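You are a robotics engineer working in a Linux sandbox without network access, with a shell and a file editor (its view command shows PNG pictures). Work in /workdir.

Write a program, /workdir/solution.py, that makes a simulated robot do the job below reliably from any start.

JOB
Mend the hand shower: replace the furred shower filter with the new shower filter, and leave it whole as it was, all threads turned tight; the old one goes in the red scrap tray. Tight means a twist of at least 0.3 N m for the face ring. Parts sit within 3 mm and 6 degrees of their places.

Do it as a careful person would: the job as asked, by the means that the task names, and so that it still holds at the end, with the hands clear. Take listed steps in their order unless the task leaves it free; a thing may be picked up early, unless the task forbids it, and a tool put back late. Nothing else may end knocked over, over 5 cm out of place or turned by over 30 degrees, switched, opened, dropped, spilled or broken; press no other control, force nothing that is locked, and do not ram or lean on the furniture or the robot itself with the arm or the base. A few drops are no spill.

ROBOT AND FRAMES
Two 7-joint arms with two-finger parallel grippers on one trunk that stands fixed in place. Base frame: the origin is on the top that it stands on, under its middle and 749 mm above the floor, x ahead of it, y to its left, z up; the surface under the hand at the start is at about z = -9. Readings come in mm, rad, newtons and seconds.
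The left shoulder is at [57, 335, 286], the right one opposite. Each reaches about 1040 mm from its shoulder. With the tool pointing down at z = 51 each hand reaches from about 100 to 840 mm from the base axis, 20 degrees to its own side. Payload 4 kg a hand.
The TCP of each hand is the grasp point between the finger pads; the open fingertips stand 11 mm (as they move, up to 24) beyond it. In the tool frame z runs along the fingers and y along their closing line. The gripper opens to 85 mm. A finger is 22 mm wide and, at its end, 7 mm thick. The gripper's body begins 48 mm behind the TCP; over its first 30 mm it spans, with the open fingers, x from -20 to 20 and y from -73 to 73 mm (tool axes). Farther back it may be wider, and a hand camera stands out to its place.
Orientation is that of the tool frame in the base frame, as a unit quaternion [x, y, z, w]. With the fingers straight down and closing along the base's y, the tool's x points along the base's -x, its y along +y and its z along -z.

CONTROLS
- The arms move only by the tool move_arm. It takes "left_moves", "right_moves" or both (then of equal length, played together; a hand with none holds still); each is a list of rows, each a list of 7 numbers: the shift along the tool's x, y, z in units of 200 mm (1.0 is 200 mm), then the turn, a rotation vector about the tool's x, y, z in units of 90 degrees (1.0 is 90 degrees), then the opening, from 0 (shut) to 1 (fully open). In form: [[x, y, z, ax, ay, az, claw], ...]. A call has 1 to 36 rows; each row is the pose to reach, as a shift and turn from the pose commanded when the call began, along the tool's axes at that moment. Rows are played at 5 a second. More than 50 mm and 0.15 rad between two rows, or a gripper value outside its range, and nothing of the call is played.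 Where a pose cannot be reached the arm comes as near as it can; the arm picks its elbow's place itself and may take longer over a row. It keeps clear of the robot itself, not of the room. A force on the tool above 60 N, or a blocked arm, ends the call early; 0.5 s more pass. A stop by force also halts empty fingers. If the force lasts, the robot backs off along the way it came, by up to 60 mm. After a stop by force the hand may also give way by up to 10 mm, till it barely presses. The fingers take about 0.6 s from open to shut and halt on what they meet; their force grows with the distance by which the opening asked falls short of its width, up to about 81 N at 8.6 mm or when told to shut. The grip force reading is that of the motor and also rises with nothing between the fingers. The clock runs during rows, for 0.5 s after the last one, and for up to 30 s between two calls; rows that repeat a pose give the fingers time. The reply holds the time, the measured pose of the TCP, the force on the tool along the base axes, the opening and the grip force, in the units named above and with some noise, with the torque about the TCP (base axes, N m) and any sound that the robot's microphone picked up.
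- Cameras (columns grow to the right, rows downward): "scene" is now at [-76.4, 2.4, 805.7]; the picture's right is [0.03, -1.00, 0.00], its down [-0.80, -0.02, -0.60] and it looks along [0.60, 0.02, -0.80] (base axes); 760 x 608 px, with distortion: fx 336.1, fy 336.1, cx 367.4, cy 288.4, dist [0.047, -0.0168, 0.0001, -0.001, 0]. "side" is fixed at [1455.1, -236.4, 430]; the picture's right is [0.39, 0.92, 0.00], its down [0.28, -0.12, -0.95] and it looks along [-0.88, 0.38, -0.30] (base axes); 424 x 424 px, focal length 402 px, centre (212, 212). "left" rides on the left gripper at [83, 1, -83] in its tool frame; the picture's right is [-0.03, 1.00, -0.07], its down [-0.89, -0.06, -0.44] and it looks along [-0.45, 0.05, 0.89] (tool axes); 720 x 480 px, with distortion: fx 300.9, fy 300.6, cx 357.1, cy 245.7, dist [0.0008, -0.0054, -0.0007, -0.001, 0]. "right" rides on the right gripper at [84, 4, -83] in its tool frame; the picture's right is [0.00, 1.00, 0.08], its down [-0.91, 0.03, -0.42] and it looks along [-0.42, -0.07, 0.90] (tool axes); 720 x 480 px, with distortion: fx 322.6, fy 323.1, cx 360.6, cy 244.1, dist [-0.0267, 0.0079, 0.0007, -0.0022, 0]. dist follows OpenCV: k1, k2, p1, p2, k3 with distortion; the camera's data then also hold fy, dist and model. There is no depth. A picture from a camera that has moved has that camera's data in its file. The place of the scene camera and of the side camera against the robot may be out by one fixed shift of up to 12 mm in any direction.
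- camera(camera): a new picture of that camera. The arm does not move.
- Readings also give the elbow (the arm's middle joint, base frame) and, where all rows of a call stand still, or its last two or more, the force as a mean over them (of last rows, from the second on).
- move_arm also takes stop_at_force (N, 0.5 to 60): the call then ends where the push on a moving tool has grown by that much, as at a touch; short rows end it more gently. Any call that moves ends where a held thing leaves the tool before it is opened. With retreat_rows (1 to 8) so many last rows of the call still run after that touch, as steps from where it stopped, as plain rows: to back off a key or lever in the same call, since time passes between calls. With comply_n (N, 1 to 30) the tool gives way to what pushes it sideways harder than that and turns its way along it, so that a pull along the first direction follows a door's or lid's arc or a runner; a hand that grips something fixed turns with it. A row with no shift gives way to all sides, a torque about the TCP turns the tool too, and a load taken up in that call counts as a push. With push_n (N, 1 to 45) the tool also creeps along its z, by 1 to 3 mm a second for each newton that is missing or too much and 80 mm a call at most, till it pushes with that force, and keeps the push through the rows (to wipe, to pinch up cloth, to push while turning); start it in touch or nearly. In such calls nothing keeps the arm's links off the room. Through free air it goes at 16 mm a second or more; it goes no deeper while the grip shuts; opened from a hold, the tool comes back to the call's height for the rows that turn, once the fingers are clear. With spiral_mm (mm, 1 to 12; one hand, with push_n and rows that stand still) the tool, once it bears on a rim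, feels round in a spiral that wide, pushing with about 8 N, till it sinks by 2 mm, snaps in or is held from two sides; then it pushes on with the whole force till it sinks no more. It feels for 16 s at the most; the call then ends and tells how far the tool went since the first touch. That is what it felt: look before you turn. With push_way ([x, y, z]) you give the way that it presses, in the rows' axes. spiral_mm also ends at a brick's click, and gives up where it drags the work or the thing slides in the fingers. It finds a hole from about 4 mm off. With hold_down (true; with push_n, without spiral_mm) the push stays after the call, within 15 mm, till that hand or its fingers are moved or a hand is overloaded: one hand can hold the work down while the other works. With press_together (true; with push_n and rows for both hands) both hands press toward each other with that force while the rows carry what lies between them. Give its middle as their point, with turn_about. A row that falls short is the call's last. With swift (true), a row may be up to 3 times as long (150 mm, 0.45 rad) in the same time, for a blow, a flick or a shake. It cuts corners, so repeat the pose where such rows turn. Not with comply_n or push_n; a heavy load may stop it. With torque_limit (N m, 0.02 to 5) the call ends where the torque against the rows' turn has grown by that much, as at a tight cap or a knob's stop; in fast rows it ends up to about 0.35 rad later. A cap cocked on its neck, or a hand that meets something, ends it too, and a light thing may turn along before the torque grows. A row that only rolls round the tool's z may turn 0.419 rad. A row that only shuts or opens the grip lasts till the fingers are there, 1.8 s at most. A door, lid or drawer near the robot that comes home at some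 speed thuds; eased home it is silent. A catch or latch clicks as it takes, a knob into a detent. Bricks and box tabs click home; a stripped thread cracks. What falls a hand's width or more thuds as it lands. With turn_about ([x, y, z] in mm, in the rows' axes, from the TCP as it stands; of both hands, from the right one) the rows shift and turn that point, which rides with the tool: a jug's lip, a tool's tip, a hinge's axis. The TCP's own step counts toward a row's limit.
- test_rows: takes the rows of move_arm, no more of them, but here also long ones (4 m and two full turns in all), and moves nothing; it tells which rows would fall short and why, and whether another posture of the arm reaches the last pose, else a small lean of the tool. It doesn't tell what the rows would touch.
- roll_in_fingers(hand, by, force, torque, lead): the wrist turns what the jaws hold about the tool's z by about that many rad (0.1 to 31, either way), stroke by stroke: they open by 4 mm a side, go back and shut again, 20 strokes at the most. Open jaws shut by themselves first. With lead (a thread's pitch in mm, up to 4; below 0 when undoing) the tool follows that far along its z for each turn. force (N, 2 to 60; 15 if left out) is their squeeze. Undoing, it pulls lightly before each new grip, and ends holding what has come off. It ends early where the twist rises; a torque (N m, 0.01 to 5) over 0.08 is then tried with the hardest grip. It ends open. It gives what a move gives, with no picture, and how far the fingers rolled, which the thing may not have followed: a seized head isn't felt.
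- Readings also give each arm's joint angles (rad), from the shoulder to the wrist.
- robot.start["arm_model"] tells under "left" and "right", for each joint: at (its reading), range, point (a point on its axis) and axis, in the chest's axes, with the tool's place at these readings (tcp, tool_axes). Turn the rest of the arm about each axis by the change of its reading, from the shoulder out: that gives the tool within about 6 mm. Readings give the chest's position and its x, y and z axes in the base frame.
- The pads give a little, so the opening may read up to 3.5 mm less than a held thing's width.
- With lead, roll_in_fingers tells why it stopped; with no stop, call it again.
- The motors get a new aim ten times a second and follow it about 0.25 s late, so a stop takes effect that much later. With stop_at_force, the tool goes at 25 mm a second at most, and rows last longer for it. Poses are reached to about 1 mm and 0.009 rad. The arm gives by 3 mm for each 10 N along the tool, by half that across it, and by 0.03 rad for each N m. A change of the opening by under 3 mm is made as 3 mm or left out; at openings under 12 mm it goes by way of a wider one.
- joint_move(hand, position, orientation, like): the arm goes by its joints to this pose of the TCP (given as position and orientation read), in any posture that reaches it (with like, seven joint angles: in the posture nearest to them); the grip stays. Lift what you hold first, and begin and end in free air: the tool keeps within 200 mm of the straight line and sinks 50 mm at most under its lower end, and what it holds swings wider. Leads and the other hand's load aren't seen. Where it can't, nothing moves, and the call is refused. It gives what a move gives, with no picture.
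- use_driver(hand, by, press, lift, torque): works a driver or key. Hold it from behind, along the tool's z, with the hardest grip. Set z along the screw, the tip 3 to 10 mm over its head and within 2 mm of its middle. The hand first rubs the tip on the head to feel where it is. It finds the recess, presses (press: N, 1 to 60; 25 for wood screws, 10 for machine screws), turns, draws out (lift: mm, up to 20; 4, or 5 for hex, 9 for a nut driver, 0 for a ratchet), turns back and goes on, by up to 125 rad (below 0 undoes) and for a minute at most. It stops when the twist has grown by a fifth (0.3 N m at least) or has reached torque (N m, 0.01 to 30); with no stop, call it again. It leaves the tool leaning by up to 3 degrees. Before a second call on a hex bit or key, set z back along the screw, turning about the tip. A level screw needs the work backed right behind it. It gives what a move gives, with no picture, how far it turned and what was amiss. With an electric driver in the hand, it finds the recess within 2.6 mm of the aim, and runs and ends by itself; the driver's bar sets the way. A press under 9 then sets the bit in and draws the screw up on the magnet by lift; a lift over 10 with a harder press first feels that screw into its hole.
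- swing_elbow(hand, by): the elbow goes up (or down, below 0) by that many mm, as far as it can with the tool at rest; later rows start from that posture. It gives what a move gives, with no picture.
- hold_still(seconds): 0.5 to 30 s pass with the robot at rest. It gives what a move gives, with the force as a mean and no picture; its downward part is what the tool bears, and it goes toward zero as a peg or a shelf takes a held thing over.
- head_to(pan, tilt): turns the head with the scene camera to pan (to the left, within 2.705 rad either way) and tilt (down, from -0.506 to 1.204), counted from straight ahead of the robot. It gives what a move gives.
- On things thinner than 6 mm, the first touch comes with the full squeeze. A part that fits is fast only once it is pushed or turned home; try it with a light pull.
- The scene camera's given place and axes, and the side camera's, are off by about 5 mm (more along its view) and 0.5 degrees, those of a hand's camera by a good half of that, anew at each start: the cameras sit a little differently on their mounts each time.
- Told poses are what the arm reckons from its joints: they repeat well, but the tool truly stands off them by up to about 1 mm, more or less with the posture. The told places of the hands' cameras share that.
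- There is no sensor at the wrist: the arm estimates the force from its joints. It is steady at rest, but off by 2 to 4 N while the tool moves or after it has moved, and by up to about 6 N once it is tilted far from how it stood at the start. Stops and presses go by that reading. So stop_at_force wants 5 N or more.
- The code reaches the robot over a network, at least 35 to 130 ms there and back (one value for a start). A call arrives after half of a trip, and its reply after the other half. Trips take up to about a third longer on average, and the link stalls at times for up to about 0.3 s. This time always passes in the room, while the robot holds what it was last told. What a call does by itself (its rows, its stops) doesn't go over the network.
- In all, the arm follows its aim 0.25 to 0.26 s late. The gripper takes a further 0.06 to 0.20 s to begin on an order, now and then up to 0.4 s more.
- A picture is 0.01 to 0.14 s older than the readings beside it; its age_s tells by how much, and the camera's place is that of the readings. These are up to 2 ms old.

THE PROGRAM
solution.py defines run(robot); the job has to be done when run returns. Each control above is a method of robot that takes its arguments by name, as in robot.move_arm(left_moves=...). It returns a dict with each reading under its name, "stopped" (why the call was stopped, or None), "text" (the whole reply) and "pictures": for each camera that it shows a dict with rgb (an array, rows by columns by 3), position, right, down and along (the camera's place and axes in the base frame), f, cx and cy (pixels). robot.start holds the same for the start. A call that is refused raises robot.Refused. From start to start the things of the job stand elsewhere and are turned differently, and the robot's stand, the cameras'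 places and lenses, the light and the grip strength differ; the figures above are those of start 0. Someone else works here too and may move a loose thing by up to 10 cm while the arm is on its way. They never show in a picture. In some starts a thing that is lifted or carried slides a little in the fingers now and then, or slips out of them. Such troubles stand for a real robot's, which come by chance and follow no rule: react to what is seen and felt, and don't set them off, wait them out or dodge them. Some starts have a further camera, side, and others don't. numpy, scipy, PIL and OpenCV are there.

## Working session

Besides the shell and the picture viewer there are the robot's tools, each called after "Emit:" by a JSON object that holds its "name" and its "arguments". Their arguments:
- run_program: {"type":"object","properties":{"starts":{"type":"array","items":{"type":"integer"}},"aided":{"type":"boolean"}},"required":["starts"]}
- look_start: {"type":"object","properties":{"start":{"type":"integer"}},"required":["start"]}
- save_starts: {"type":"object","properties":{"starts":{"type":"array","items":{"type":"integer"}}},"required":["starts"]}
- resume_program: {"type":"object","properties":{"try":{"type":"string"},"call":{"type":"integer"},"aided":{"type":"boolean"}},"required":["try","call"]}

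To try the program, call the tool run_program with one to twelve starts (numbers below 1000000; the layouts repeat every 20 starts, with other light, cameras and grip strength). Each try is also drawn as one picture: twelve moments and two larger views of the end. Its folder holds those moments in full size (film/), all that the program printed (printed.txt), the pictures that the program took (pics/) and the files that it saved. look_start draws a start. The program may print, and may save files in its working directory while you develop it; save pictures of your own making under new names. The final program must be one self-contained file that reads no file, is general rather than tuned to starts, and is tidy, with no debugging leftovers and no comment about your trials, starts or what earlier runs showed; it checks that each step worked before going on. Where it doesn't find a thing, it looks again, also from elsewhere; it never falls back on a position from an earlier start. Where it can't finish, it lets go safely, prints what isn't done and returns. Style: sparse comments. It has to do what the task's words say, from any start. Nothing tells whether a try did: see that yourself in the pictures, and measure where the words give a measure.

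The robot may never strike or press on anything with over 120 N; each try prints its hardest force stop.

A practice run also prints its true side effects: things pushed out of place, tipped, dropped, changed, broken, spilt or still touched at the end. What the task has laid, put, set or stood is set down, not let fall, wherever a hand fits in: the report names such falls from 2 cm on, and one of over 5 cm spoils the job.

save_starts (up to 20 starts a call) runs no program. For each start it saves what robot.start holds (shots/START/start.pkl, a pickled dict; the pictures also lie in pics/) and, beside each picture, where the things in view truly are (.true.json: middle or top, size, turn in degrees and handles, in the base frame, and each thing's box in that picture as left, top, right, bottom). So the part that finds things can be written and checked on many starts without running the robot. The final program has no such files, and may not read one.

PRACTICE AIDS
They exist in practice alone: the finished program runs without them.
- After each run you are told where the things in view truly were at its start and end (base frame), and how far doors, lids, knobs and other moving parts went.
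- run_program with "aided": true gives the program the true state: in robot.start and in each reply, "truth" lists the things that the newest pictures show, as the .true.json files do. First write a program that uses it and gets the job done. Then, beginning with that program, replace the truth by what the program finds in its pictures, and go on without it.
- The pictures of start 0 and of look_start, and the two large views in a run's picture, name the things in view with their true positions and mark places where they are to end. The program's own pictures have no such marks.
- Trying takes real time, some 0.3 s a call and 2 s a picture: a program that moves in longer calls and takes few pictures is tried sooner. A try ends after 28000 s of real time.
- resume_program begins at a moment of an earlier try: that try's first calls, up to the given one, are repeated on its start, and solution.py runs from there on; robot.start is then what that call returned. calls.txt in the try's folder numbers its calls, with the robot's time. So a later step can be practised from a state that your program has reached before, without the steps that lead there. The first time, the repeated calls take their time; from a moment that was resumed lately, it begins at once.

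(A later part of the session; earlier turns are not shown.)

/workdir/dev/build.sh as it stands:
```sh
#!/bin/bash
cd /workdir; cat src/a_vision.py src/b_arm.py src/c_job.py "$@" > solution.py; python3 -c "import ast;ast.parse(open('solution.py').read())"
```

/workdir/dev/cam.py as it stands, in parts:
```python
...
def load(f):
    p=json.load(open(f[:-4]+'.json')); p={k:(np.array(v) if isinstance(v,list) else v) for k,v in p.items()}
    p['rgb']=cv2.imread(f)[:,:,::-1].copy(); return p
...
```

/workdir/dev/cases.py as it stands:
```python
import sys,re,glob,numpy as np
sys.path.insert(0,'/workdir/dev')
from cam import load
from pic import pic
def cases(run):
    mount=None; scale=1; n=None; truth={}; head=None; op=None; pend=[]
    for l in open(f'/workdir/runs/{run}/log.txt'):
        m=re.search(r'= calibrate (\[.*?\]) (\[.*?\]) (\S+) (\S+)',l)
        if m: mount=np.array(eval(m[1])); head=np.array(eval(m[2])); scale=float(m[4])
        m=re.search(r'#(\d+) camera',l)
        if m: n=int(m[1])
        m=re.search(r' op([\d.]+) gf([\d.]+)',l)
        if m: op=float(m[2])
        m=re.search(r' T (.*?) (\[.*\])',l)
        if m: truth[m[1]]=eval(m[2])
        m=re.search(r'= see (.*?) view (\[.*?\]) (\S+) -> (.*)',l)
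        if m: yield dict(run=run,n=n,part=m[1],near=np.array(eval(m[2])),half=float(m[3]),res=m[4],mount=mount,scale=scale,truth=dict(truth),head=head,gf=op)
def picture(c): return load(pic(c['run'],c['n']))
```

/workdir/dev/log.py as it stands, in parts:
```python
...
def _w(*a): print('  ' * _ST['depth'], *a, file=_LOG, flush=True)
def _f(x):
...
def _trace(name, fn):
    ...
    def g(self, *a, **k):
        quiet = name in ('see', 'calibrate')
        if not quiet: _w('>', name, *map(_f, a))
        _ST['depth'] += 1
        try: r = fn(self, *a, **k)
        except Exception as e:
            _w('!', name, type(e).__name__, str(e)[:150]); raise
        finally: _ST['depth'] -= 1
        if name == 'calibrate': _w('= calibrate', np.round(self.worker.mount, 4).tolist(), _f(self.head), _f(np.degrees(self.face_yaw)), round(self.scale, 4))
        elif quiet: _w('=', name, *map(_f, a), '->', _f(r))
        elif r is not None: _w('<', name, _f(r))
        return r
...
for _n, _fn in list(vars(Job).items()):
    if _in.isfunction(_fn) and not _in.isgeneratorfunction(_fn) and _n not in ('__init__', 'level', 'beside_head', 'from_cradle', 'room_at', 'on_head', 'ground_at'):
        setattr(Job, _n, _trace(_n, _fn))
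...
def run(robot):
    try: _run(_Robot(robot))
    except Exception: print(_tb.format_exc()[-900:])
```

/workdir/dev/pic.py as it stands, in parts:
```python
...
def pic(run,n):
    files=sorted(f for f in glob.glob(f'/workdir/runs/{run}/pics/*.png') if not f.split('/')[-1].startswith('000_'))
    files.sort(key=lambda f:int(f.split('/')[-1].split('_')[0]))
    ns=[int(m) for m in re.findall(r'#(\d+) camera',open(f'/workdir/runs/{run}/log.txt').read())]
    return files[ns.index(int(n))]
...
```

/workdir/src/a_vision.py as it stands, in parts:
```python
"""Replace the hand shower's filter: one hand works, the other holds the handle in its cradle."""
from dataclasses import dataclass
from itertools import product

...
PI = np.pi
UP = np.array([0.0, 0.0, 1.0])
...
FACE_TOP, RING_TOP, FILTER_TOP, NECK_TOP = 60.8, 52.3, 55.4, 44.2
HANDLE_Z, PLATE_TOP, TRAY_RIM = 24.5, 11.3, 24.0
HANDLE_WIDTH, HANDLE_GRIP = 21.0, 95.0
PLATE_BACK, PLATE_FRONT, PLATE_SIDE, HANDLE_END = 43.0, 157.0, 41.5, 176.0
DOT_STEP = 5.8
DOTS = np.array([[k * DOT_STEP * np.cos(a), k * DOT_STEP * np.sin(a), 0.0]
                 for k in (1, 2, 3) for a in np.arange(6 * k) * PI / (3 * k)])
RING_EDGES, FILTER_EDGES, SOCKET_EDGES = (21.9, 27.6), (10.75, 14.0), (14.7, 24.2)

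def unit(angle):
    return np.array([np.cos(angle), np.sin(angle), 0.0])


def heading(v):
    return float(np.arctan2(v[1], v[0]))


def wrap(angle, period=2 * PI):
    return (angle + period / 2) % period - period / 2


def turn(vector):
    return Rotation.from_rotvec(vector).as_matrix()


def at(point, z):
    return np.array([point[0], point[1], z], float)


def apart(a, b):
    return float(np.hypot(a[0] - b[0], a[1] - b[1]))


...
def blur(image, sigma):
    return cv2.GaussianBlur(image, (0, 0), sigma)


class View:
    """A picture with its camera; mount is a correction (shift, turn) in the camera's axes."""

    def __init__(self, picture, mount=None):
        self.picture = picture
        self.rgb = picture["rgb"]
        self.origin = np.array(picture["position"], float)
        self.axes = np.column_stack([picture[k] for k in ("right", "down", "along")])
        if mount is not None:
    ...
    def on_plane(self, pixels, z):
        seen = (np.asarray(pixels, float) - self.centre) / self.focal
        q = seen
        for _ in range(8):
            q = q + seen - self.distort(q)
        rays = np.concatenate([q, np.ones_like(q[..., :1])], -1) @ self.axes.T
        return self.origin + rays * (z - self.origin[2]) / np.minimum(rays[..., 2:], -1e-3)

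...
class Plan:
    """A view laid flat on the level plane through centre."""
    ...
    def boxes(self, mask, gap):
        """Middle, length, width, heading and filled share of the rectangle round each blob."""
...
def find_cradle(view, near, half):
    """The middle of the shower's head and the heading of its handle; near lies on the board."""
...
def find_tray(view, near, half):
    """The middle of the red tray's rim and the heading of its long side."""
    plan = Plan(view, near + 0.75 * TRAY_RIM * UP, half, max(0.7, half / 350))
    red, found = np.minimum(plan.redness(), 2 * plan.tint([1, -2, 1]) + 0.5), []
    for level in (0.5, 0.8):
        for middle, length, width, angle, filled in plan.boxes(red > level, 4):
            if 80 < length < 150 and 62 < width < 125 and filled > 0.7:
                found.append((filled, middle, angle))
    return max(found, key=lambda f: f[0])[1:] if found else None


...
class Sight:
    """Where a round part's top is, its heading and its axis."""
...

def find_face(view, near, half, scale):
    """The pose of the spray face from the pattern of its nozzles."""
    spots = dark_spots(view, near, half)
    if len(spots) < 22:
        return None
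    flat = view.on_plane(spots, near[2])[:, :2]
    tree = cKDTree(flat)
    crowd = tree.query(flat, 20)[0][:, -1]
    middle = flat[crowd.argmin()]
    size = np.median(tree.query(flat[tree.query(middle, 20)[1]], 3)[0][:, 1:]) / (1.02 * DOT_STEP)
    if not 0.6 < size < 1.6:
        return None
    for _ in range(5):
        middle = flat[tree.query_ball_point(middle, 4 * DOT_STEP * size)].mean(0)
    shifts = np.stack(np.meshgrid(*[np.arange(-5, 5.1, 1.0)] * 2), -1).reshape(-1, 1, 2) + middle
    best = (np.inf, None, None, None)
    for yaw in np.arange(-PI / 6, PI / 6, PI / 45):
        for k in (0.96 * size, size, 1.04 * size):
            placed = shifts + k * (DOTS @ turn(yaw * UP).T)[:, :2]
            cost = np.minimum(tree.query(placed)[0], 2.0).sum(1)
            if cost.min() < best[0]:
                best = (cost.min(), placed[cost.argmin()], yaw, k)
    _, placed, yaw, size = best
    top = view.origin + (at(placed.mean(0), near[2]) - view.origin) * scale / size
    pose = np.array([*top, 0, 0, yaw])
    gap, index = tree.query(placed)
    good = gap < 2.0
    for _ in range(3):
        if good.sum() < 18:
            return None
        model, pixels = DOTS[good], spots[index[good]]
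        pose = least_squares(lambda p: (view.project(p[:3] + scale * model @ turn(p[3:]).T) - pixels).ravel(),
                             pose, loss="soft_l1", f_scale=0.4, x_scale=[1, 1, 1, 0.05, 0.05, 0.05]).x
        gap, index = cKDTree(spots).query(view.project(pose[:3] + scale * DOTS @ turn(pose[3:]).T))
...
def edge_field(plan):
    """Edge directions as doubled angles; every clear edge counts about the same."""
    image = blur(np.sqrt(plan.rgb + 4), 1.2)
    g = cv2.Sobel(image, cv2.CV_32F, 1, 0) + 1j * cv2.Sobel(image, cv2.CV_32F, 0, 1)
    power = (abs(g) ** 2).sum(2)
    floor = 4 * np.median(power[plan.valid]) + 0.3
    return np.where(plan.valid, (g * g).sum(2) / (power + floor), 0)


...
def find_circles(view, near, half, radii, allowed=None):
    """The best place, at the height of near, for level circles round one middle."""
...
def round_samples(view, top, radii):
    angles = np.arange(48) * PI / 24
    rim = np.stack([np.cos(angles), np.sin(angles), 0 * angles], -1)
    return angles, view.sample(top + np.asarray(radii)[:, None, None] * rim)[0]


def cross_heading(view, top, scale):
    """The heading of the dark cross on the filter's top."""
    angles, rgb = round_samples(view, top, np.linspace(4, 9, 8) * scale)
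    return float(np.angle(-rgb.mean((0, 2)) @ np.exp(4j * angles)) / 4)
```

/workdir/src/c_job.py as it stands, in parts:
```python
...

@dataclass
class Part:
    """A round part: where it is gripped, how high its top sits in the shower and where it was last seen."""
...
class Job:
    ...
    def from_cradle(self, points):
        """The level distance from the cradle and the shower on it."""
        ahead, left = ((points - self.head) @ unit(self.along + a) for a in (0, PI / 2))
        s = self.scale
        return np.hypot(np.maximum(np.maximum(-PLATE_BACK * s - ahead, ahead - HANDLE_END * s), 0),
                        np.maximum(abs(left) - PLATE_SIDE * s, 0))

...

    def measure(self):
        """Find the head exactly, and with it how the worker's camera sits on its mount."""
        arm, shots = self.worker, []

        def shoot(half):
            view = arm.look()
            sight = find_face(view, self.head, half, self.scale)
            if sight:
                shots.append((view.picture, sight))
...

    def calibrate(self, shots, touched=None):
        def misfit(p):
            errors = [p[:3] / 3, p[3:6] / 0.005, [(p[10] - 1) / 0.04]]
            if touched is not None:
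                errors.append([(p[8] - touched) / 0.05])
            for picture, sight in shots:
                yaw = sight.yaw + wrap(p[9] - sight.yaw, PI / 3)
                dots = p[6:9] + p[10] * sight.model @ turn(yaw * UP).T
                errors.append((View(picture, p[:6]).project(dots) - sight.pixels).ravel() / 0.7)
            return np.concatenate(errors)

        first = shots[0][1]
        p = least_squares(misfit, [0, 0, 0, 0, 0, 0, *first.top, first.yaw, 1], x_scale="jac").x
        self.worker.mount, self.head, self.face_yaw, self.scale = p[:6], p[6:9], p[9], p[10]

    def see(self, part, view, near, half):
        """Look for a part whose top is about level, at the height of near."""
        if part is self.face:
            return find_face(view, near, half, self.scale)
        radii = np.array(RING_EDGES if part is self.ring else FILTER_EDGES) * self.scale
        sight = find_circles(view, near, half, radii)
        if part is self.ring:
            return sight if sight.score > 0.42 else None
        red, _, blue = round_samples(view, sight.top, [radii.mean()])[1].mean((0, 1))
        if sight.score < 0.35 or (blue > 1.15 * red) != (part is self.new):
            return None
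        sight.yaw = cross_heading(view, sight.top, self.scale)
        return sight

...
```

```bash
cd /workdir && python3 - <<'E'
p='src/a_vision.py'; s=open(p).read()
s=s.replace("DOT_STEP = 5.8","DOT_STEP = 5.74").replace("(21.9, 27.6), (10.75, 14.0), (14.7, 24.2)","(21.7, 27.3), (10.65, 13.7), (14.7, 24.2)")
s=s.replace('''    power = (abs(g) ** 2).sum(2)
    floor = 4 * np.median(power[plan.valid]) + 0.3
    return np.where(plan.valid, (g * g).sum(2) / (power + floor), 0)''','''    return np.where(plan.valid, (g * g).sum(2) / ((abs(g) ** 2).sum(2) + 1.0), 0)''')
a=s.index("    flat = view.on_plane(spots, near[2])[:, :2]\n"); b=s.index("    gap, index = tree.query(placed)")
s=s[:a]+'''    flat = view.on_plane(spots, near[2])[:, :2]
    tree = cKDTree(flat)
    crowded = flat[tree.query(flat, 20)[0][:, -1].argsort()[:60]]
    around = np.stack(np.meshgrid(*[np.arange(-8, 9)] * 2), -1).reshape(-1, 2)
    middles = np.unique((np.round(crowded)[:, None] + around).reshape(-1, 2), axis=0)
    reach, index = tree.query(middles, min(len(flat), 40))
    best = (-1, None, None)
    for size in np.geomspace(0.7, 1.45, 25):
        order = np.clip(np.round(reach / (size * DOT_STEP)), 1, 3)
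        spokes = (flat[index] - middles[:, None]) @ [1, 1j]
        votes = np.exp(-(reach - order * size * DOT_STEP) ** 2 + 6j * order * np.angle(spokes))
        merit = sum(abs((votes * (order == k)).sum(1)) for k in (1, 2, 3))
        if merit.max() > best[0]:
            best = (merit.max(), middles[merit.argmax()], size)
    _, middle, size = best
    yaws = np.arange(-PI / 6, PI / 6, PI / 90)
    patterns = np.array([middle + size * (DOTS @ turn(yaw * UP).T)[:, :2] for yaw in yaws])
    fitting = np.minimum(tree.query(patterns)[0], 2.0).sum(1).argmin()
    top = view.origin + (at(middle, near[2]) - view.origin) * scale / size
    pose = np.array([*top, 0, 0, yaws[fitting]])
'''+s[b:].replace("tree.query(placed)","tree.query(patterns[fitting])")
s=s.replace('''    """The middle of the red tray's rim and the heading of its long side."""''','''    """The middle of the red tray; near lies on the board."""''')
s=s.replace('''        for middle, length, width, angle, filled in plan.boxes(red > level, 4):
            if 80 < length < 150 and 62 < width < 125 and filled > 0.7:
                found.append((filled, middle, angle))
    return max(found, key=lambda f: f[0])[1:] if found else None''','''        for middle, length, width, angle, filled in plan.boxes(red > level, 4):
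            if 80 < length < 150 and 62 < width < 125 and filled > 0.5:
                found.append(Sight(middle, angle, score=filled))
    return max(found, key=lambda sight: sight.score, default=None)''')
a=s.index("@dataclass\nclass Sight"); b=s.index("def find_face")
blk=s[a:b]; s=s[:a]+s[b:]; s=s.replace("class View:",blk+"class View:")
open(p,'w').write(s)
E
cat > src/b_arm.py <<'E'


DOWN = np.diag([-1.0, 1.0, -1.0])
EASY_POSTURE = [-0.45, 0.4, -0.45, 1.3, 0.2, 1.5]
WRIST_LENGTH, ARM_SPAN, ROLL_RANGE = 310.0, 705.0, 2.75
TRAVEL_Z = 320.0


class Failed(Exception):
    """The job cannot go on."""


class Mishap(Failed):
    """Something went wrong that another try can mend."""


def tip_length(opening):
    """How far the fingertips stand beyond the TCP."""
    return float(np.sqrt(57.15 ** 2 - (opening / 2 - 5.8) ** 2) - 32.8)


def attitude(yaw, lean=(0, 0, 0)):
    return turn(lean) @ turn(yaw * UP) @ DOWN


def lean_onto(axis):
    """The rotation vector that tips the vertical onto axis."""
    hinge = np.cross(UP, axis)
    size = np.linalg.norm(hinge)
    return hinge * np.arctan2(size, axis[2]) / max(size, 1e-9)


class Arm:
    """One arm. Its tool points down, is turned by yaw about the vertical and then leant."""

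    def __init__(self, robot, hand, readings):
        self.robot, self.hand, self.readings = robot, hand, readings
        self.side = 1 if hand == "left" else -1
        self.shoulder = np.array([57.0, 335.0 * self.side, 286.0])
        self.rest = np.array([500.0, 400.0 * self.side, TRAVEL_Z])
        self.asked = min(self.opening, 85.0)
        self.mount = self.load = None

    def read(self, name):
        return np.array(self.readings[f"{self.hand}_{name}"], float)

    @property
    def position(self):
        return self.read("position")

    @property
    def axes(self):
        return Rotation.from_quat(self.read("orientation")).as_matrix()

    @property
    def opening(self):
        return float(self.read("opening"))

    @property
    def roll(self):
        return float(self.read("joint angles")[6])

    @property
    def lean(self):
        return lean_onto(-self.axes[:, 2])

    @property
    def yaw(self):
        return heading((turn(-self.lean) @ self.axes @ DOWN)[:, 0])

    def roll_at(self, point, spin):
        """About where the last joint stands at that point, after a turn by spin."""
        swing = wrap(heading(point - self.shoulder) - heading(self.position - self.shoulder))
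        return self.roll + self.side * (swing - spin)

    def spin_to(self, point, yaw, period=2 * PI):
        """The least turn to yaw, or a whole period from it, that the last joint allows."""
        spins = wrap(yaw - self.yaw, period) + period * np.arange(-6, 7)
        return min(spins, key=lambda s: abs(s) + 30 * max(0.0, abs(self.roll_at(point, s)) - ROLL_RANGE))

    def lean_to_reach(self, point):
        out = unit(heading(point - self.shoulder))
        for angle in np.arange(0, 0.96, 0.05):
            lean = angle * np.cross(out, UP)
            if np.linalg.norm(point + WRIST_LENGTH * turn(lean) @ UP - self.shoulder) < ARM_SPAN:
                return lean
        raise Failed(f"the {self.hand} hand cannot reach {np.round(point)}")

    def play(self, poses, **limits):
        """Play poses given as (shift in mm, turn in rad) in the tool's axes; tell why it stopped."""
        rows = [[*map(float, np.divide(shift, 200)), *map(float, np.divide(rotation, PI / 2)), self.asked / 85]
                for shift, rotation in poses]
        self.readings.update(self.robot.move_arm(**{f"{self.hand}_moves": rows}, **limits))
        if self.load and not self.grips():
            part, self.load = self.load, None
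            part.top, part.lost = self.position, True
            raise Mishap(f"the {part.name} slipped out of the fingers")
        return self.readings["stopped"]

    def line(self, point, spin=0.0, lean=None, step=40.0, **limits):
        """Go straight to a point while turning by spin; tell why it did not get there, if so."""
        lean = self.lean if lean is None else np.asarray(lean, float)
        spare = 0 if limits else 1
        while True:
            start, axes, yaw, leant = self.position, self.axes, self.yaw, self.lean
            count = max(1, int(np.ceil(max(np.linalg.norm(point - start) / step,
                                           (abs(spin) + np.linalg.norm(lean - leant)) / 0.14))))
            shares = np.arange(1, count + 1)[:20] / count
            poses = [(axes.T @ (point - start) * k,
                      Rotation.from_matrix(axes.T @ attitude(yaw + k * spin, leant + k * (lean - leant))).as_rotvec())
                     for k in shares]
            stopped = self.play(poses + poses[-1:], **limits)
            if stopped:
                return stopped
            lag = wrap(yaw + shares[-1] * spin - self.yaw)
            if np.linalg.norm(start + shares[-1] * (point - start) - self.position) > 5 or abs(lag) > 0.1:
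                if not spare:
                    return f"it fell short of {np.round(point)}"
                spare -= 1
            elif shares[-1] == 1:
                return None
            spin = spin * (1 - shares[-1]) + lag

    def go(self, point, yaw=None, lean=None, step=40.0, spin=None):
        """Move through free air; without lean, the tool is as upright as the reach allows."""
        if spin is None:
            spin = self.spin_to(point, self.yaw, 0.3) if yaw is None else self.spin_to(point, yaw)
        stopped = self.line(point, spin, self.lean_to_reach(point) if lean is None else lean, step)
        if stopped:
            raise Mishap(f"the {self.hand} hand did not get there: {stopped}")

    def settle(self, point, yaw, lean=0 * UP):
        """Take out what the last move left over, by halves, since the joints stick a little."""
        for _ in range(4):
            shift, spin, tip = point - self.position, wrap(yaw - self.yaw), lean - self.lean
            if np.linalg.norm(shift * [1, 1, 0.5]) < 0.45 and abs(spin) < 0.02 and np.linalg.norm(tip) < 0.008:
                return
            share = 0.6 if np.linalg.norm(shift) < 3 else 1.0
            self.go(self.position + share * shift, lean=self.lean + share * tip, step=5, spin=share * spin)

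    def feel(self, point, force=7.0, step=2.0):
        """Creep to a point; tell whether the tool met something on the way."""
        return bool(self.line(point, step=step, stop_at_force=force))

    def screw(self, angle, lead, pace, **limits):
        """Turn clockwise about the tool's axis, following a thread."""
        count = int(np.ceil(abs(angle) / pace))
        steps = angle * np.arange(1, count + 1) / count
        return self.play([(a * lead / (2 * PI) * UP, a * UP) for a in steps], **limits)

    def fingers(self, opening):
        self.asked = float(np.clip(opening, 0, 85))
        self.play([(0 * UP, 0 * UP)] * 3)

    def grips(self, width=None):
        shut_on_it = self.opening > self.asked + 1.2 and self.read("gripper_force") > 4
        return shut_on_it and (width is None or abs(self.opening - width) < 3)

    def twist(self):
        """The torque about the vertical, at rest."""
        values = []
        for _ in range(2):
            self.readings.update(self.robot.hold_still(seconds=0.5))
            values.append(self.read("wrist_torque")[2])
        return float(np.mean(values))

    def rise(self, z, step=40.0):
        if self.position[2] < z - 2:
            self.go(at(self.position, z), lean=self.lean, step=step, spin=0.0)

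    def park(self):
        """Go out of the way, into a posture that leaves the shoulder's joints room to turn."""
        self.go(at(self.position, TRAVEL_Z))
        self.go(self.rest)
        if abs(self.read("joint angles")[:3] - EASY_POSTURE[:3]).max() > 0.7:
            self.rise(TRAVEL_Z + 50)
            self.readings.update(self.robot.joint_move(
                hand=self.hand, position=self.position.tolist(), orientation=self.read("orientation").tolist(),
                like=EASY_POSTURE + [self.roll]))

    def look(self):
        return View(self.robot.camera(camera=self.hand)["pictures"][self.hand], self.mount)
E
python3 - <<'E'
s=open('/workdir/src/c_job.py').read()
a=s.index("    def measure(self):"); b=s.index("    def see(self")
mid=s[a:b]
mid=mid[:mid.index("        s = self.scale\n        self.ring")]+'''        for part in self.parts:
            part.width, part.height = part.width * self.scale, part.height * self.scale
            part.seat, part.clear = self.level(part.seat), self.level(part.clear)
            part.top = at(self.head, part.seat)
        self.new.top, self.new.lost = self.beside_head(-90, 20, self.board), True

'''+mid[mid.index("    def calibrate"):]
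head='''

LEAD, FINAL_TWIST, RING_LOOSE = 1.7, 0.85, 3.2
CARRY_HEIGHT = 34.0


@dataclass(eq=False)
class Part:
    """A round part. seat is the height of its top in the shower, clear that of what it has to pass over."""
    name: str
    width: float
    height: float
    grip_depth: float
    seat: float
    clear: float
    top: np.ndarray = None
    lost: bool = False

    @property
    def hold(self):
        """The TCP's height over the top when the part is gripped."""
        return tip_length(self.width) - self.grip_depth


class Job:
    def __init__(self, robot):
        self.robot = robot
        readings = dict(robot.start)
        self.worker, self.helper = self.arms = [Arm(robot, hand, readings) for hand in ("left", "right")]
        self.ring, self.face, self.old, self.new = self.parts = (
            Part("face ring", 55.2, 16.3, 12.0, RING_TOP, FACE_TOP),
            Part("spray face", 43.0, 16.6, 10.0, FACE_TOP, FILTER_TOP),
            Part("furred filter", 27.4, 21.1, 8.5, FILTER_TOP, NECK_TOP),
            Part("new filter", 27.4, 21.1, 8.5, FILTER_TOP, NECK_TOP))
        self.board, self.scale = 0.0, 1.0
        self.head = self.along = self.face_yaw = self.tray = self.spot = self.in_hand = None
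        self.handle_held = False

    def level(self, height):
        return self.board + height * self.scale

    @property
    def hover(self):
        return self.level(FACE_TOP) + 38

    def beside_head(self, ahead, left, z):
        return at(self.head + ahead * unit(self.along) + left * unit(self.along + PI / 2), z)

    def from_cradle(self, points):
        """The level distance from the cradle and the shower on it."""
        ahead, left = ((points - self.head) @ unit(self.along + a) for a in (0, PI / 2))
        s = self.scale
        return np.hypot(np.maximum(np.maximum(-PLATE_BACK * s - ahead, ahead - HANDLE_END * s), 0),
                        np.maximum(abs(left) - PLATE_SIDE * s, 0))

    def room(self, points, but):
        """The level distance from all that is known to lie on the board, but one part."""
        others = [(part.top, part.width / 2 + 2) for part in self.parts if part is not but and not part.lost]
        gaps = [np.linalg.norm((points - top)[..., :2], axis=-1) - radius for top, radius in others]
        return np.min([self.from_cradle(points), *gaps], axis=0)

    def on_head(self, part):
        return apart(part.top, self.head) < 6

    def in_tray(self, part):
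        return apart(part.top, self.tray.top) < 47

    # Looking

    def scene_views(self):
        for aim in (None, (0.0, 1.0), (0.6, 1.0), (-0.6, 1.0)):
            if aim:
                self.robot.head_to(pan=aim[0], tilt=aim[1])
            yield View(self.robot.camera(camera="scene")["pictures"]["scene"])

    def survey(self):
        for arm in self.arms:
            arm.park()
        middle, cradle = np.array([480.0, 0.0, 0.0]), None
        for view in self.scene_views():
            cradle = cradle or find_cradle(view, middle, 520)
            self.tray = self.tray or find_tray(view, middle, 520)
            if cradle and self.tray:
                break
        else:
            raise Failed("the shower or the scrap tray is not in sight")
        self.head, self.along = cradle
        if abs(np.sin(self.along)) > 0.45:
            order = sorted(self.arms, key=lambda arm: arm.side * np.sin(self.along))
        else:
            order = sorted(self.arms, key=lambda arm: apart(arm.shoulder, self.tray.top))
        self.worker, self.helper = order
        self.measure()

'''
tail='''    def see(self, part, view, near, half, allowed=None):
        """Look for a part that stands upright with its top at the height of near."""
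        if part is self.face:
            sight = find_face(view, near, half, self.scale)
            return sight if sight and apart(sight.top, near) < half and sight.tilt < 0.15 else None
        radii = np.array(RING_EDGES if part is self.ring else FILTER_EDGES) * self.scale
        sight = find_circles(view, near, half, radii, allowed)
        if sight.score < (0.42 if half < 10 else 0.57):
            return None
        if part is not self.ring:
            red, _, blue = round_samples(view, sight.top, [radii.mean()])[1].mean((0, 1))
            if (blue / red if part is self.new else red / blue) < 1.15:
                return None
            sight.yaw = cross_heading(view, sight.top, self.scale) if part is self.new else self.along
        return sight

    def look_over(self, part, near):
        arm = self.worker
        arm.rise(self.hover)
        arm.asked = part.width + 14
        arm.go(at(near, self.hover), self.along)
        sight = self.see(part, arm.look(), near, 25)
        if sight:
            part.top, part.lost = sight.top, False
        return sight

    def overviews(self, places):
        arm = self.worker
        arm.rise(self.hover + 20)
        for ahead, left in places:
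            arm.go(self.beside_head(ahead, left, self.board + 230), self.along)
            yield arm.look()

    def locate(self, part):
        """Look where a part was last seen, then all over the board; the hand ends over it."""
        sight = None if part.lost else self.look_over(part, part.top)
        if not sight and apart(part.top, self.head) < 25:
            sight = self.look_over(part, at(self.head, part.seat + RING_LOOSE * (part is self.ring)))
        if sight:
            return sight
        part.lost = True
        self.release_handle()
        for view in self.overviews(((-90, 20), (-200, 30), (30, 30), (150, 50), (-90, -50), (-90, 110))):
            sight = self.see(part, view, at(self.worker.position, self.board + part.height), 240,
                             lambda points: self.room(points, part) > part.width / 2 - 5)
            sight = sight and self.look_over(part, sight.top)
            if sight:
                return sight
        raise Failed(f"the {part.name} is not in sight")

    def find_head(self, uppermost):
        """Follow the head's play in its cradle, by the uppermost part on it or else by its socket."""
        arm = self.worker
        arm.rise(self.hover)
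        for aside in (0.0, 0.6, -0.6):
            arm.go(at(self.head, self.hover - 10), self.along + aside)
            if uppermost:
                sight = self.see(uppermost, arm.look(), at(self.head, uppermost.seat), 20)
            else:
                radii = np.array(SOCKET_EDGES) * self.scale
                sight = find_circles(arm.look(), at(self.head, self.level(NECK_TOP)), 12, radii)
            if sight and sight.score > 0.45:
                self.head = at(sight.top, self.head[2])
                return
        raise Failed("the shower's head is not as it should be")

    def free_spot(self):
        """A bare place on the board with room for the fingers round it."""
        spots = np.array([self.beside_head(ahead, left, self.board)
                          for ahead in range(-210, -80, 5) for left in range(-60, 121, 5)])
        for view in self.overviews(((-90, 20), (-140, 40))):
            plan = Plan(view, self.beside_head(-140, 30, self.board), 220, 1.0)
            smooth = blur(plan.log, 1.5)
            slope = np.hypot(cv2.Sobel(smooth, -1, 1, 0), cv2.Sobel(smooth, -1, 0, 1)).max(2) / 8
            bare = cv2.distanceTransform(np.uint8((slope < 0.03) & plan.valid), cv2.DIST_L2, 5)
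            x, y = np.round(spots - plan.corner)[:, :2].astype(int).T
            clear = np.minimum(bare[y, x], self.room(spots, None))
            merit = np.minimum(clear, 62) - 0.1 * np.linalg.norm(spots - self.head, axis=1)
            if clear[merit.argmax()] > 42:
                return spots[merit.argmax()]
        raise Failed("there is no free place on the board")

    def follow_tray(self):
        arm = self.worker
        near = at(self.tray.top, self.board)
        tray = find_tray(arm.look(), near, 190)
        if not tray:
            arm.go(at(arm.position, self.hover + 30), step=25)
            views = chain([arm.look()], self.scene_views())
            tray = next(filter(None, (find_tray(view, near, 190) for view in views)), None)
        if not tray:
            raise Failed("the scrap tray is not in sight")
        self.tray = tray

    # Handling

    def hold_handle(self):
        if self.handle_held:
            return
        arm, width = self.helper, HANDLE_WIDTH * self.scale
        self.worker.park()
        toward = np.sign((arm.shoulder - self.worker.shoulder) @ unit(self.along + PI / 2))
        lean, yaw = -0.4 * toward * unit(self.along), self.along + PI
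        back = turn(lean) @ UP
        goal = self.beside_head(HANDLE_GRIP * self.scale, 0, self.level(HANDLE_Z)) + (tip_length(width) - 3) * back
        arm.asked = width + 11
        arm.go(at(self.head, TRAVEL_Z), yaw)
        self.handle_held = True
        arm.go(goal + 120 * back, yaw, lean)
        arm.go(goal + 25 * back, yaw, lean)
        arm.settle(goal + 25 * back, yaw, lean)
        arm.feel(goal, 8, 4)
        arm.fingers(width - 6)
        if not arm.grips(width):
            raise Mishap("the handle could not be gripped")
        self.worker.go(self.beside_head(-90, 0, TRAVEL_Z), self.along)

    def release_handle(self):
        if not self.handle_held:
            return
        arm, worker = self.helper, self.worker
        if apart(worker.position, self.head) < 60:
            worker.go(self.beside_head(-75, 0, worker.position[2]), self.along)
        arm.fingers(HANDLE_WIDTH * self.scale + 11)
        arm.go(arm.position - 130 * arm.axes[:, 2], lean=arm.lean, spin=0.0)
        self.handle_held = False
        arm.go(at(arm.position + 0.1 * (arm.shoulder - arm.position), TRAVEL_Z), lean=arm.lean)
        arm.park()

    def grip_yaw(self, part, sight):
        """The heading near the handle's that leaves the open fingers room."""
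        first = 0.0 if part is self.ring else sight.yaw - self.along + PI / 12 * (part is not self.face)
        asides = wrap(first, PI / 6) + np.arange(-3, 4) * PI / 6
        if self.on_head(part):
            return self.along + asides[3]
        corners = np.array([[x, y * (part.width / 2 + out), 0] for x, y, out in product((-11, 0, 11), (-1, 1), (7, 15))])
        return self.along + max(asides, key=lambda a: min(
            self.room(part.top + corners @ turn((self.along + a) * UP).T, part).min(), 15) - 2 * abs(a))

    @property
    def load_top(self):
        return self.worker.position + self.worker.axes @ self.in_hand

    def take(self, part, sight):
        """Pick up a part that has just been located, knowing a place where it can be put down."""
        arm = self.worker
        self.spot = part.top
        if self.on_head(part):
            self.hold_handle()
            self.spot = self.free_spot()
            sight = self.locate(part)
        yaw = self.grip_yaw(part, sight)
        arm.go(at(part.top, self.hover), yaw, 0 * UP)
        if arm.feel(part.top + part.hold * UP, 8, 5):
            raise Mishap(f"the fingers do not get down beside the {part.name}")
        sight = self.see(part, arm.look(), part.top, 5)
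        if not sight:
            raise Mishap(f"the {part.name} is no longer where it was seen")
        part.top = sight.top
        arm.settle(part.top + part.hold * UP, yaw)
        arm.fingers(part.width - 5)
        sight = arm.grips(part.width) and self.see(part, arm.look(), part.top, 5)
        if not sight or apart(sight.top, arm.position) > 2.5:
            raise Mishap(f"the {part.name} could not be gripped")
        self.in_hand = arm.axes.T @ (sight.top - arm.position)
        start = arm.position
        if arm.feel(start + 6 * UP, 20, 2):
            arm.feel(start, 20, 2)
            raise Mishap(f"the {part.name} does not come off")
        arm.load = part

    def carry(self, point, yaw):
        """Take the load to above a point, low over the board and higher only near the cradle."""
        arm, part = self.worker, self.worker.load
        low, high = (z + part.height + part.hold for z in (self.board + CARRY_HEIGHT, part.clear + 10))
        path = np.linspace(arm.position, point, 50)
        close = path[self.from_cradle(path) < part.width / 2 + 10]
        stops = [at(path[0], low), at(path[-1], low)]
        if len(close):
            up = [stops[0], at(close[0], low)] if apart(close[0], path[0]) else []
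            down = [at(close[-1], low), stops[1]] if apart(close[-1], path[-1]) else []
            stops = up + [at(close[0], high), at(close[-1], high)] + down
        arm.go(stops[0], lean=arm.lean, step=10, spin=0.0)
        for stop in stops[1:]:
            arm.go(stop, yaw, step=25)

    def lower(self):
        """Bring the load down until it stands on something."""
        arm = self.worker
        drop = self.load_top[2] - arm.load.height - self.board
        if not arm.feel(arm.position - (drop + 7) * UP, 6, 3):
            raise Mishap(f"nothing was felt under the {arm.load.name}")

    def let_go(self):
        arm = self.worker
        if arm.load:
            arm.load.top, arm.load = self.load_top, None
        if arm.grips():
            arm.fingers(arm.opening + 12)
        arm.go(arm.position - 25 * arm.axes[:, 2], lean=arm.lean, step=10, spin=0.0)

    def set_aside(self):
        part = self.worker.load
        self.carry(self.spot, self.worker.yaw)
        self.lower()
        self.let_go()
        part.top[2] = self.board + part.height

    def stand_back(self):
        """Put down what is held and take both hands off the work."""
        arm = self.worker
        for put_down in (self.set_aside, self.lower):
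            if arm.load:
                with suppress(Failed):
                    put_down()
        if arm.grips():
            self.let_go()
        arm.rise(self.hover)
        self.release_handle()

    # The thread

    def grip_ring(self, roll, raised, squeeze):
        """Take hold of the ring on the head, with the last joint wound to roll."""
        arm, ring = self.worker, self.ring
        z = ring.seat + raised + ring.hold
        arm.fingers(ring.width + 14)
        arm.go(at(self.head, max(arm.position[2], z)), spin=arm.side * (arm.roll - roll))
        sight = self.see(self.face, arm.look(), self.head, 6)
        if not sight:
            raise Mishap("the spray face is not seen on the head")
        self.head = at(sight.top, self.head[2])
        if arm.position[2] > z + 5 and arm.feel(at(self.head, z), 8, 4):
            raise Mishap("the fingers do not get down beside the face ring")
        arm.settle(at(self.head, z), arm.yaw)
        arm.fingers(ring.width - squeeze)
        if not arm.grips(ring.width):
            raise Mishap("the face ring could not be gripped")

    def unscrew(self):
        arm = self.worker
        for stroke in range(5):
            self.grip_ring(arm.side * 1.55, min(stroke * LEAD / 2, RING_LOOSE), 7)
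            if arm.screw(-3.1, LEAD, 0.2, torque_limit=2.5):
                raise Mishap("the face ring does not turn")
        self.let_go()
        self.ring.top = at(self.head, self.ring.seat + RING_LOOSE)

    def pull_tight(self):
        """Turn the ring on in small steps; tell whether it held the final twist."""
        arm = self.worker
        self.grip_ring(0.0, 0.0, 8)
        slack = arm.twist()
        for _ in range(40):
            arm.screw(0.012, LEAD, 0.012)
            if arm.twist() - slack > FINAL_TWIST:
                return True
        return False

    def screw_on(self):
        arm = self.worker
        for stroke in range(9):
            self.grip_ring(-arm.side * 1.55, max(RING_LOOSE - stroke * LEAD / 2, 0.5), 3.8)
            arm.play([(0.6 * UP, 0 * UP)])
            if (arm.screw(3.1, LEAD, 0.14, torque_limit=0.45) or stroke == 8) and self.pull_tight():
                self.let_go()
                return
        raise Mishap("the face ring does not take its thread")

    def press(self, part, opening, force):
        """Press on a part on the head with the fingertips; tell how far it stands above its seat."""
        arm = self.worker
        goal = at(self.head, part.seat + tip_length(opening))
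        arm.go(at(self.head, self.hover - 10), self.along)
        arm.fingers(opening)
        arm.settle(goal + 13 * UP, self.along)
        felt = arm.feel(goal - (2 + 0.4 * force) * UP, force, 1.5)
        proud = arm.position[2] - goal[2]
        arm.rise(self.hover - 10)
        return proud if felt else np.inf

    # The steps

    def remove(self, part):
        sight = self.locate(part)
        if self.on_head(part):
            if part is self.ring:
                self.unscrew()
            self.take(part, sight)
            self.set_aside()
            if not self.look_over(part, part.top):
                raise Mishap(f"the {part.name} does not lie where it was put")

    def scrap(self, part):
        sight = self.locate(part)
        if self.in_tray(part):
            return
        self.take(part, sight)
        if self.handle_held:
            side = np.sign((self.tray.top - self.head) @ unit(self.along + PI / 2))
            self.carry(self.beside_head(-75, 75 * side, 0), self.along)
            self.release_handle()
        for _ in range(6):
            self.carry(self.tray.top, self.along)
            self.follow_tray()
            if apart(self.tray.top, self.load_top) < 18:
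                self.lower()
                low = self.worker.position[2]
                self.follow_tray()
                if apart(self.tray.top, self.load_top) < 22 and self.worker.position[2] < low + 1:
                    break
        else:
            raise Mishap(f"the {part.name} does not get into the scrap tray")
        self.let_go()
        if not self.look_over(part, at(part.top, self.level(TRAY_FLOOR) + part.height)) or not self.in_tray(part):
            raise Mishap(f"the {part.name} is not seen in the scrap tray")

    def insert(self, part):
        """Set the load onto the head, the way round that its fellow sat."""
        arm = self.worker
        self.carry(self.head, self.along)
        view, top = arm.look(), self.load_top
        sight = self.see(part, view, top, 6)
        if not sight or apart(sight.top, top) > 3.5 or sight.tilt > 0.06:
            raise Mishap(f"the {part.name} has slid in the fingers")
        top = view.origin + (sight.top - view.origin) * apart(top, view.origin) / apart(sight.top, view.origin)
        self.in_hand = arm.axes.T @ (top - arm.position)
        yaw = arm.yaw
        if part is not self.ring:
            yaw += wrap(self.along - sight.yaw, PI / 3 if part is self.face else PI / 2)
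        goal = at(self.head, part.seat) - attitude(yaw) @ self.in_hand
        above = goal + (part.clear + part.height - part.seat + 5) * UP
        arm.go(above, yaw, 0 * UP, 10)
        arm.settle(above, yaw)
        arm.feel(goal - 5 * UP, 8, 2)
        if arm.position[2] - goal[2] > (RING_LOOSE + 5 if part is self.ring else 5):
            raise Mishap(f"the {part.name} does not go into its place")
        self.let_go()
        part.top = at(self.head, part.seat + RING_LOOSE * (part is self.ring))

    def sits_well(self, part):
        if part is self.new:
            self.find_head(part)
            return any(abs(self.press(part, 12, force)) < 1.5 for force in (10, 25, 42))
        if part is self.face:
            sight = self.look_over(part, part.top)
            return bool(sight) and self.on_head(part) and abs(sight.top[2] - part.seat) < 1.5 and sight.tilt < 0.04
        self.find_head(self.face)
        self.screw_on()
        part.top = at(self.head, part.seat)
        return abs(self.press(part, self.face.width + 4.5, 7)) < 1.5

    def fit(self, part):
        sight = self.locate(part)
        if self.on_head(part):
            if self.sits_well(part):
                return
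            if part is self.ring:
                self.unscrew()
        else:
            self.find_head({self.face: self.new, self.ring: self.face}.get(part))
            sight = self.locate(part)
        self.take(part, sight)
        self.insert(part)
        if not self.sits_well(part):
            raise Mishap(f"the {part.name} does not sit in its place")

    def persist(self, step, part):
        for tries_left in range(6, -1, -1):
            try:
                return step(part)
            except Mishap:
                if not tries_left:
                    raise
                self.stand_back()


def run(robot):
    job = Job(robot)
    steps = [("take the face ring off", job.remove, job.ring),
             ("take the spray face off", job.remove, job.face),
             ("put the furred filter in the scrap tray", job.scrap, job.old),
             ("put the new filter in", job.fit, job.new),
             ("put the spray face back", job.fit, job.face),
             ("screw the face ring on tight", job.fit, job.ring)]
    try:
        job.survey()
        while steps:
            job.persist(*steps[0][1:])
            steps.pop(0)
        print("The hand shower is mended.")
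    except (Failed, robot.Refused) as trouble:
        print(f"Stopped: {trouble}. Not done: {'; '.join(step[0] for step in steps)}.")
    for leave in (job.stand_back, job.worker.park):
        with suppress(Failed, robot.Refused):
            leave()
'''
open('/workdir/src/c_job.py','w').write(head+mid+tail)
p='/workdir/src/a_vision.py'; s=open(p).read()
s=s.replace("from dataclasses import dataclass\nfrom itertools import product","from contextlib import suppress\nfrom dataclasses import dataclass\nfrom itertools import chain, product")
s=s.replace("HANDLE_Z, PLATE_TOP, TRAY_RIM = 24.5, 11.3, 24.0","HANDLE_Z, PLATE_TOP, TRAY_RIM, TRAY_FLOOR = 24.5, 11.3, 24.0, 4.0")
open(p,'w').write(s)
p='/workdir/dev/log.py'; s=open(p).read()
s=s.replace("'room_at', 'on_head', 'ground_at'","'room', 'on_head', 'in_tray', 'persist'")
s=s.replace("        if name == 'calibrate': _w(","        if name == 'follow_tray': _w('= tray', _f(self.tray))\n        if name == 'find_head': _w('= head', _f(self.head))\n        if name == 'calibrate': _w(")
s=s.replace("    except Exception: print(_tb","    except Exception: print(_tb").replace("_w('!', name, type(e).__name__, str(e)[:150]); raise","_w('!', name, type(e).__name__, str(e)[:150])\n            if name in ('remove', 'scrap', 'fit'): print('#%d' % _ST['n'], str(e)[:110])\n            raise")
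open(p,'w').write(s)
E
dev/build.sh dev/log.py
cat > /tmp/t.py <<'E'
import sys,time; sys.path.insert(0,'dev')
from cases import *
exec(open('src/a_vision.py').read())
C=[c for r in sorted(glob.glob('runs/01[23]_*')) for c in cases(r[5:]) if c['part']=='spray face']
t=time.time(); bad=0
for c in C:
    s=find_face(View(picture(c),c['mount']),c['near'],c['half'],c['scale']*5.8/5.74)
    if not s or s.score<0.95 or s.tilt>0.03: print(c['run'],c['n'],s and (s.score,s.tilt),c['res'])
print(len(C),(time.time()-t)/len(C))
for run,n in (('013_start9',213),('013_start9',225),('012_start1',182),('013_start4',7),('013_start8',7)):
    c=list(cases(run))[0]
    try: v=View(load(pic(run,n)),c['mount'])
    except ValueError: v=View(load(pic(run,n+1)),c['mount'])
    s=find_face(v,at(v.origin+v.axes[:,2]*180,c['head'][2]-(44 if n>10 else 10)),240,c['scale']*1.01); print(s and (s.top,s.tilt,s.score))
E
python3 /tmp/t.py
```

```text
116 0.2495659096487637
(array([364.2948268 ,  44.42818203,  20.54445306]), 0.0033076210568411877, np.float64(1.0))
(array([364.44584598,  44.50094992,  20.07601993]), 0.011898519051964708, np.float64(1.0))
(array([479.00880497, 192.57552149,  26.20429116]), 0.009889106275399028, np.float64(1.0))
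(array([548.04604757, -49.23027637,  62.17858922]), 0.011448722413137246, np.float64(1.0))
(array([335.42795988, 196.03889703,  62.30332692]), 0.006075293889712487, np.float64(1.0))
```

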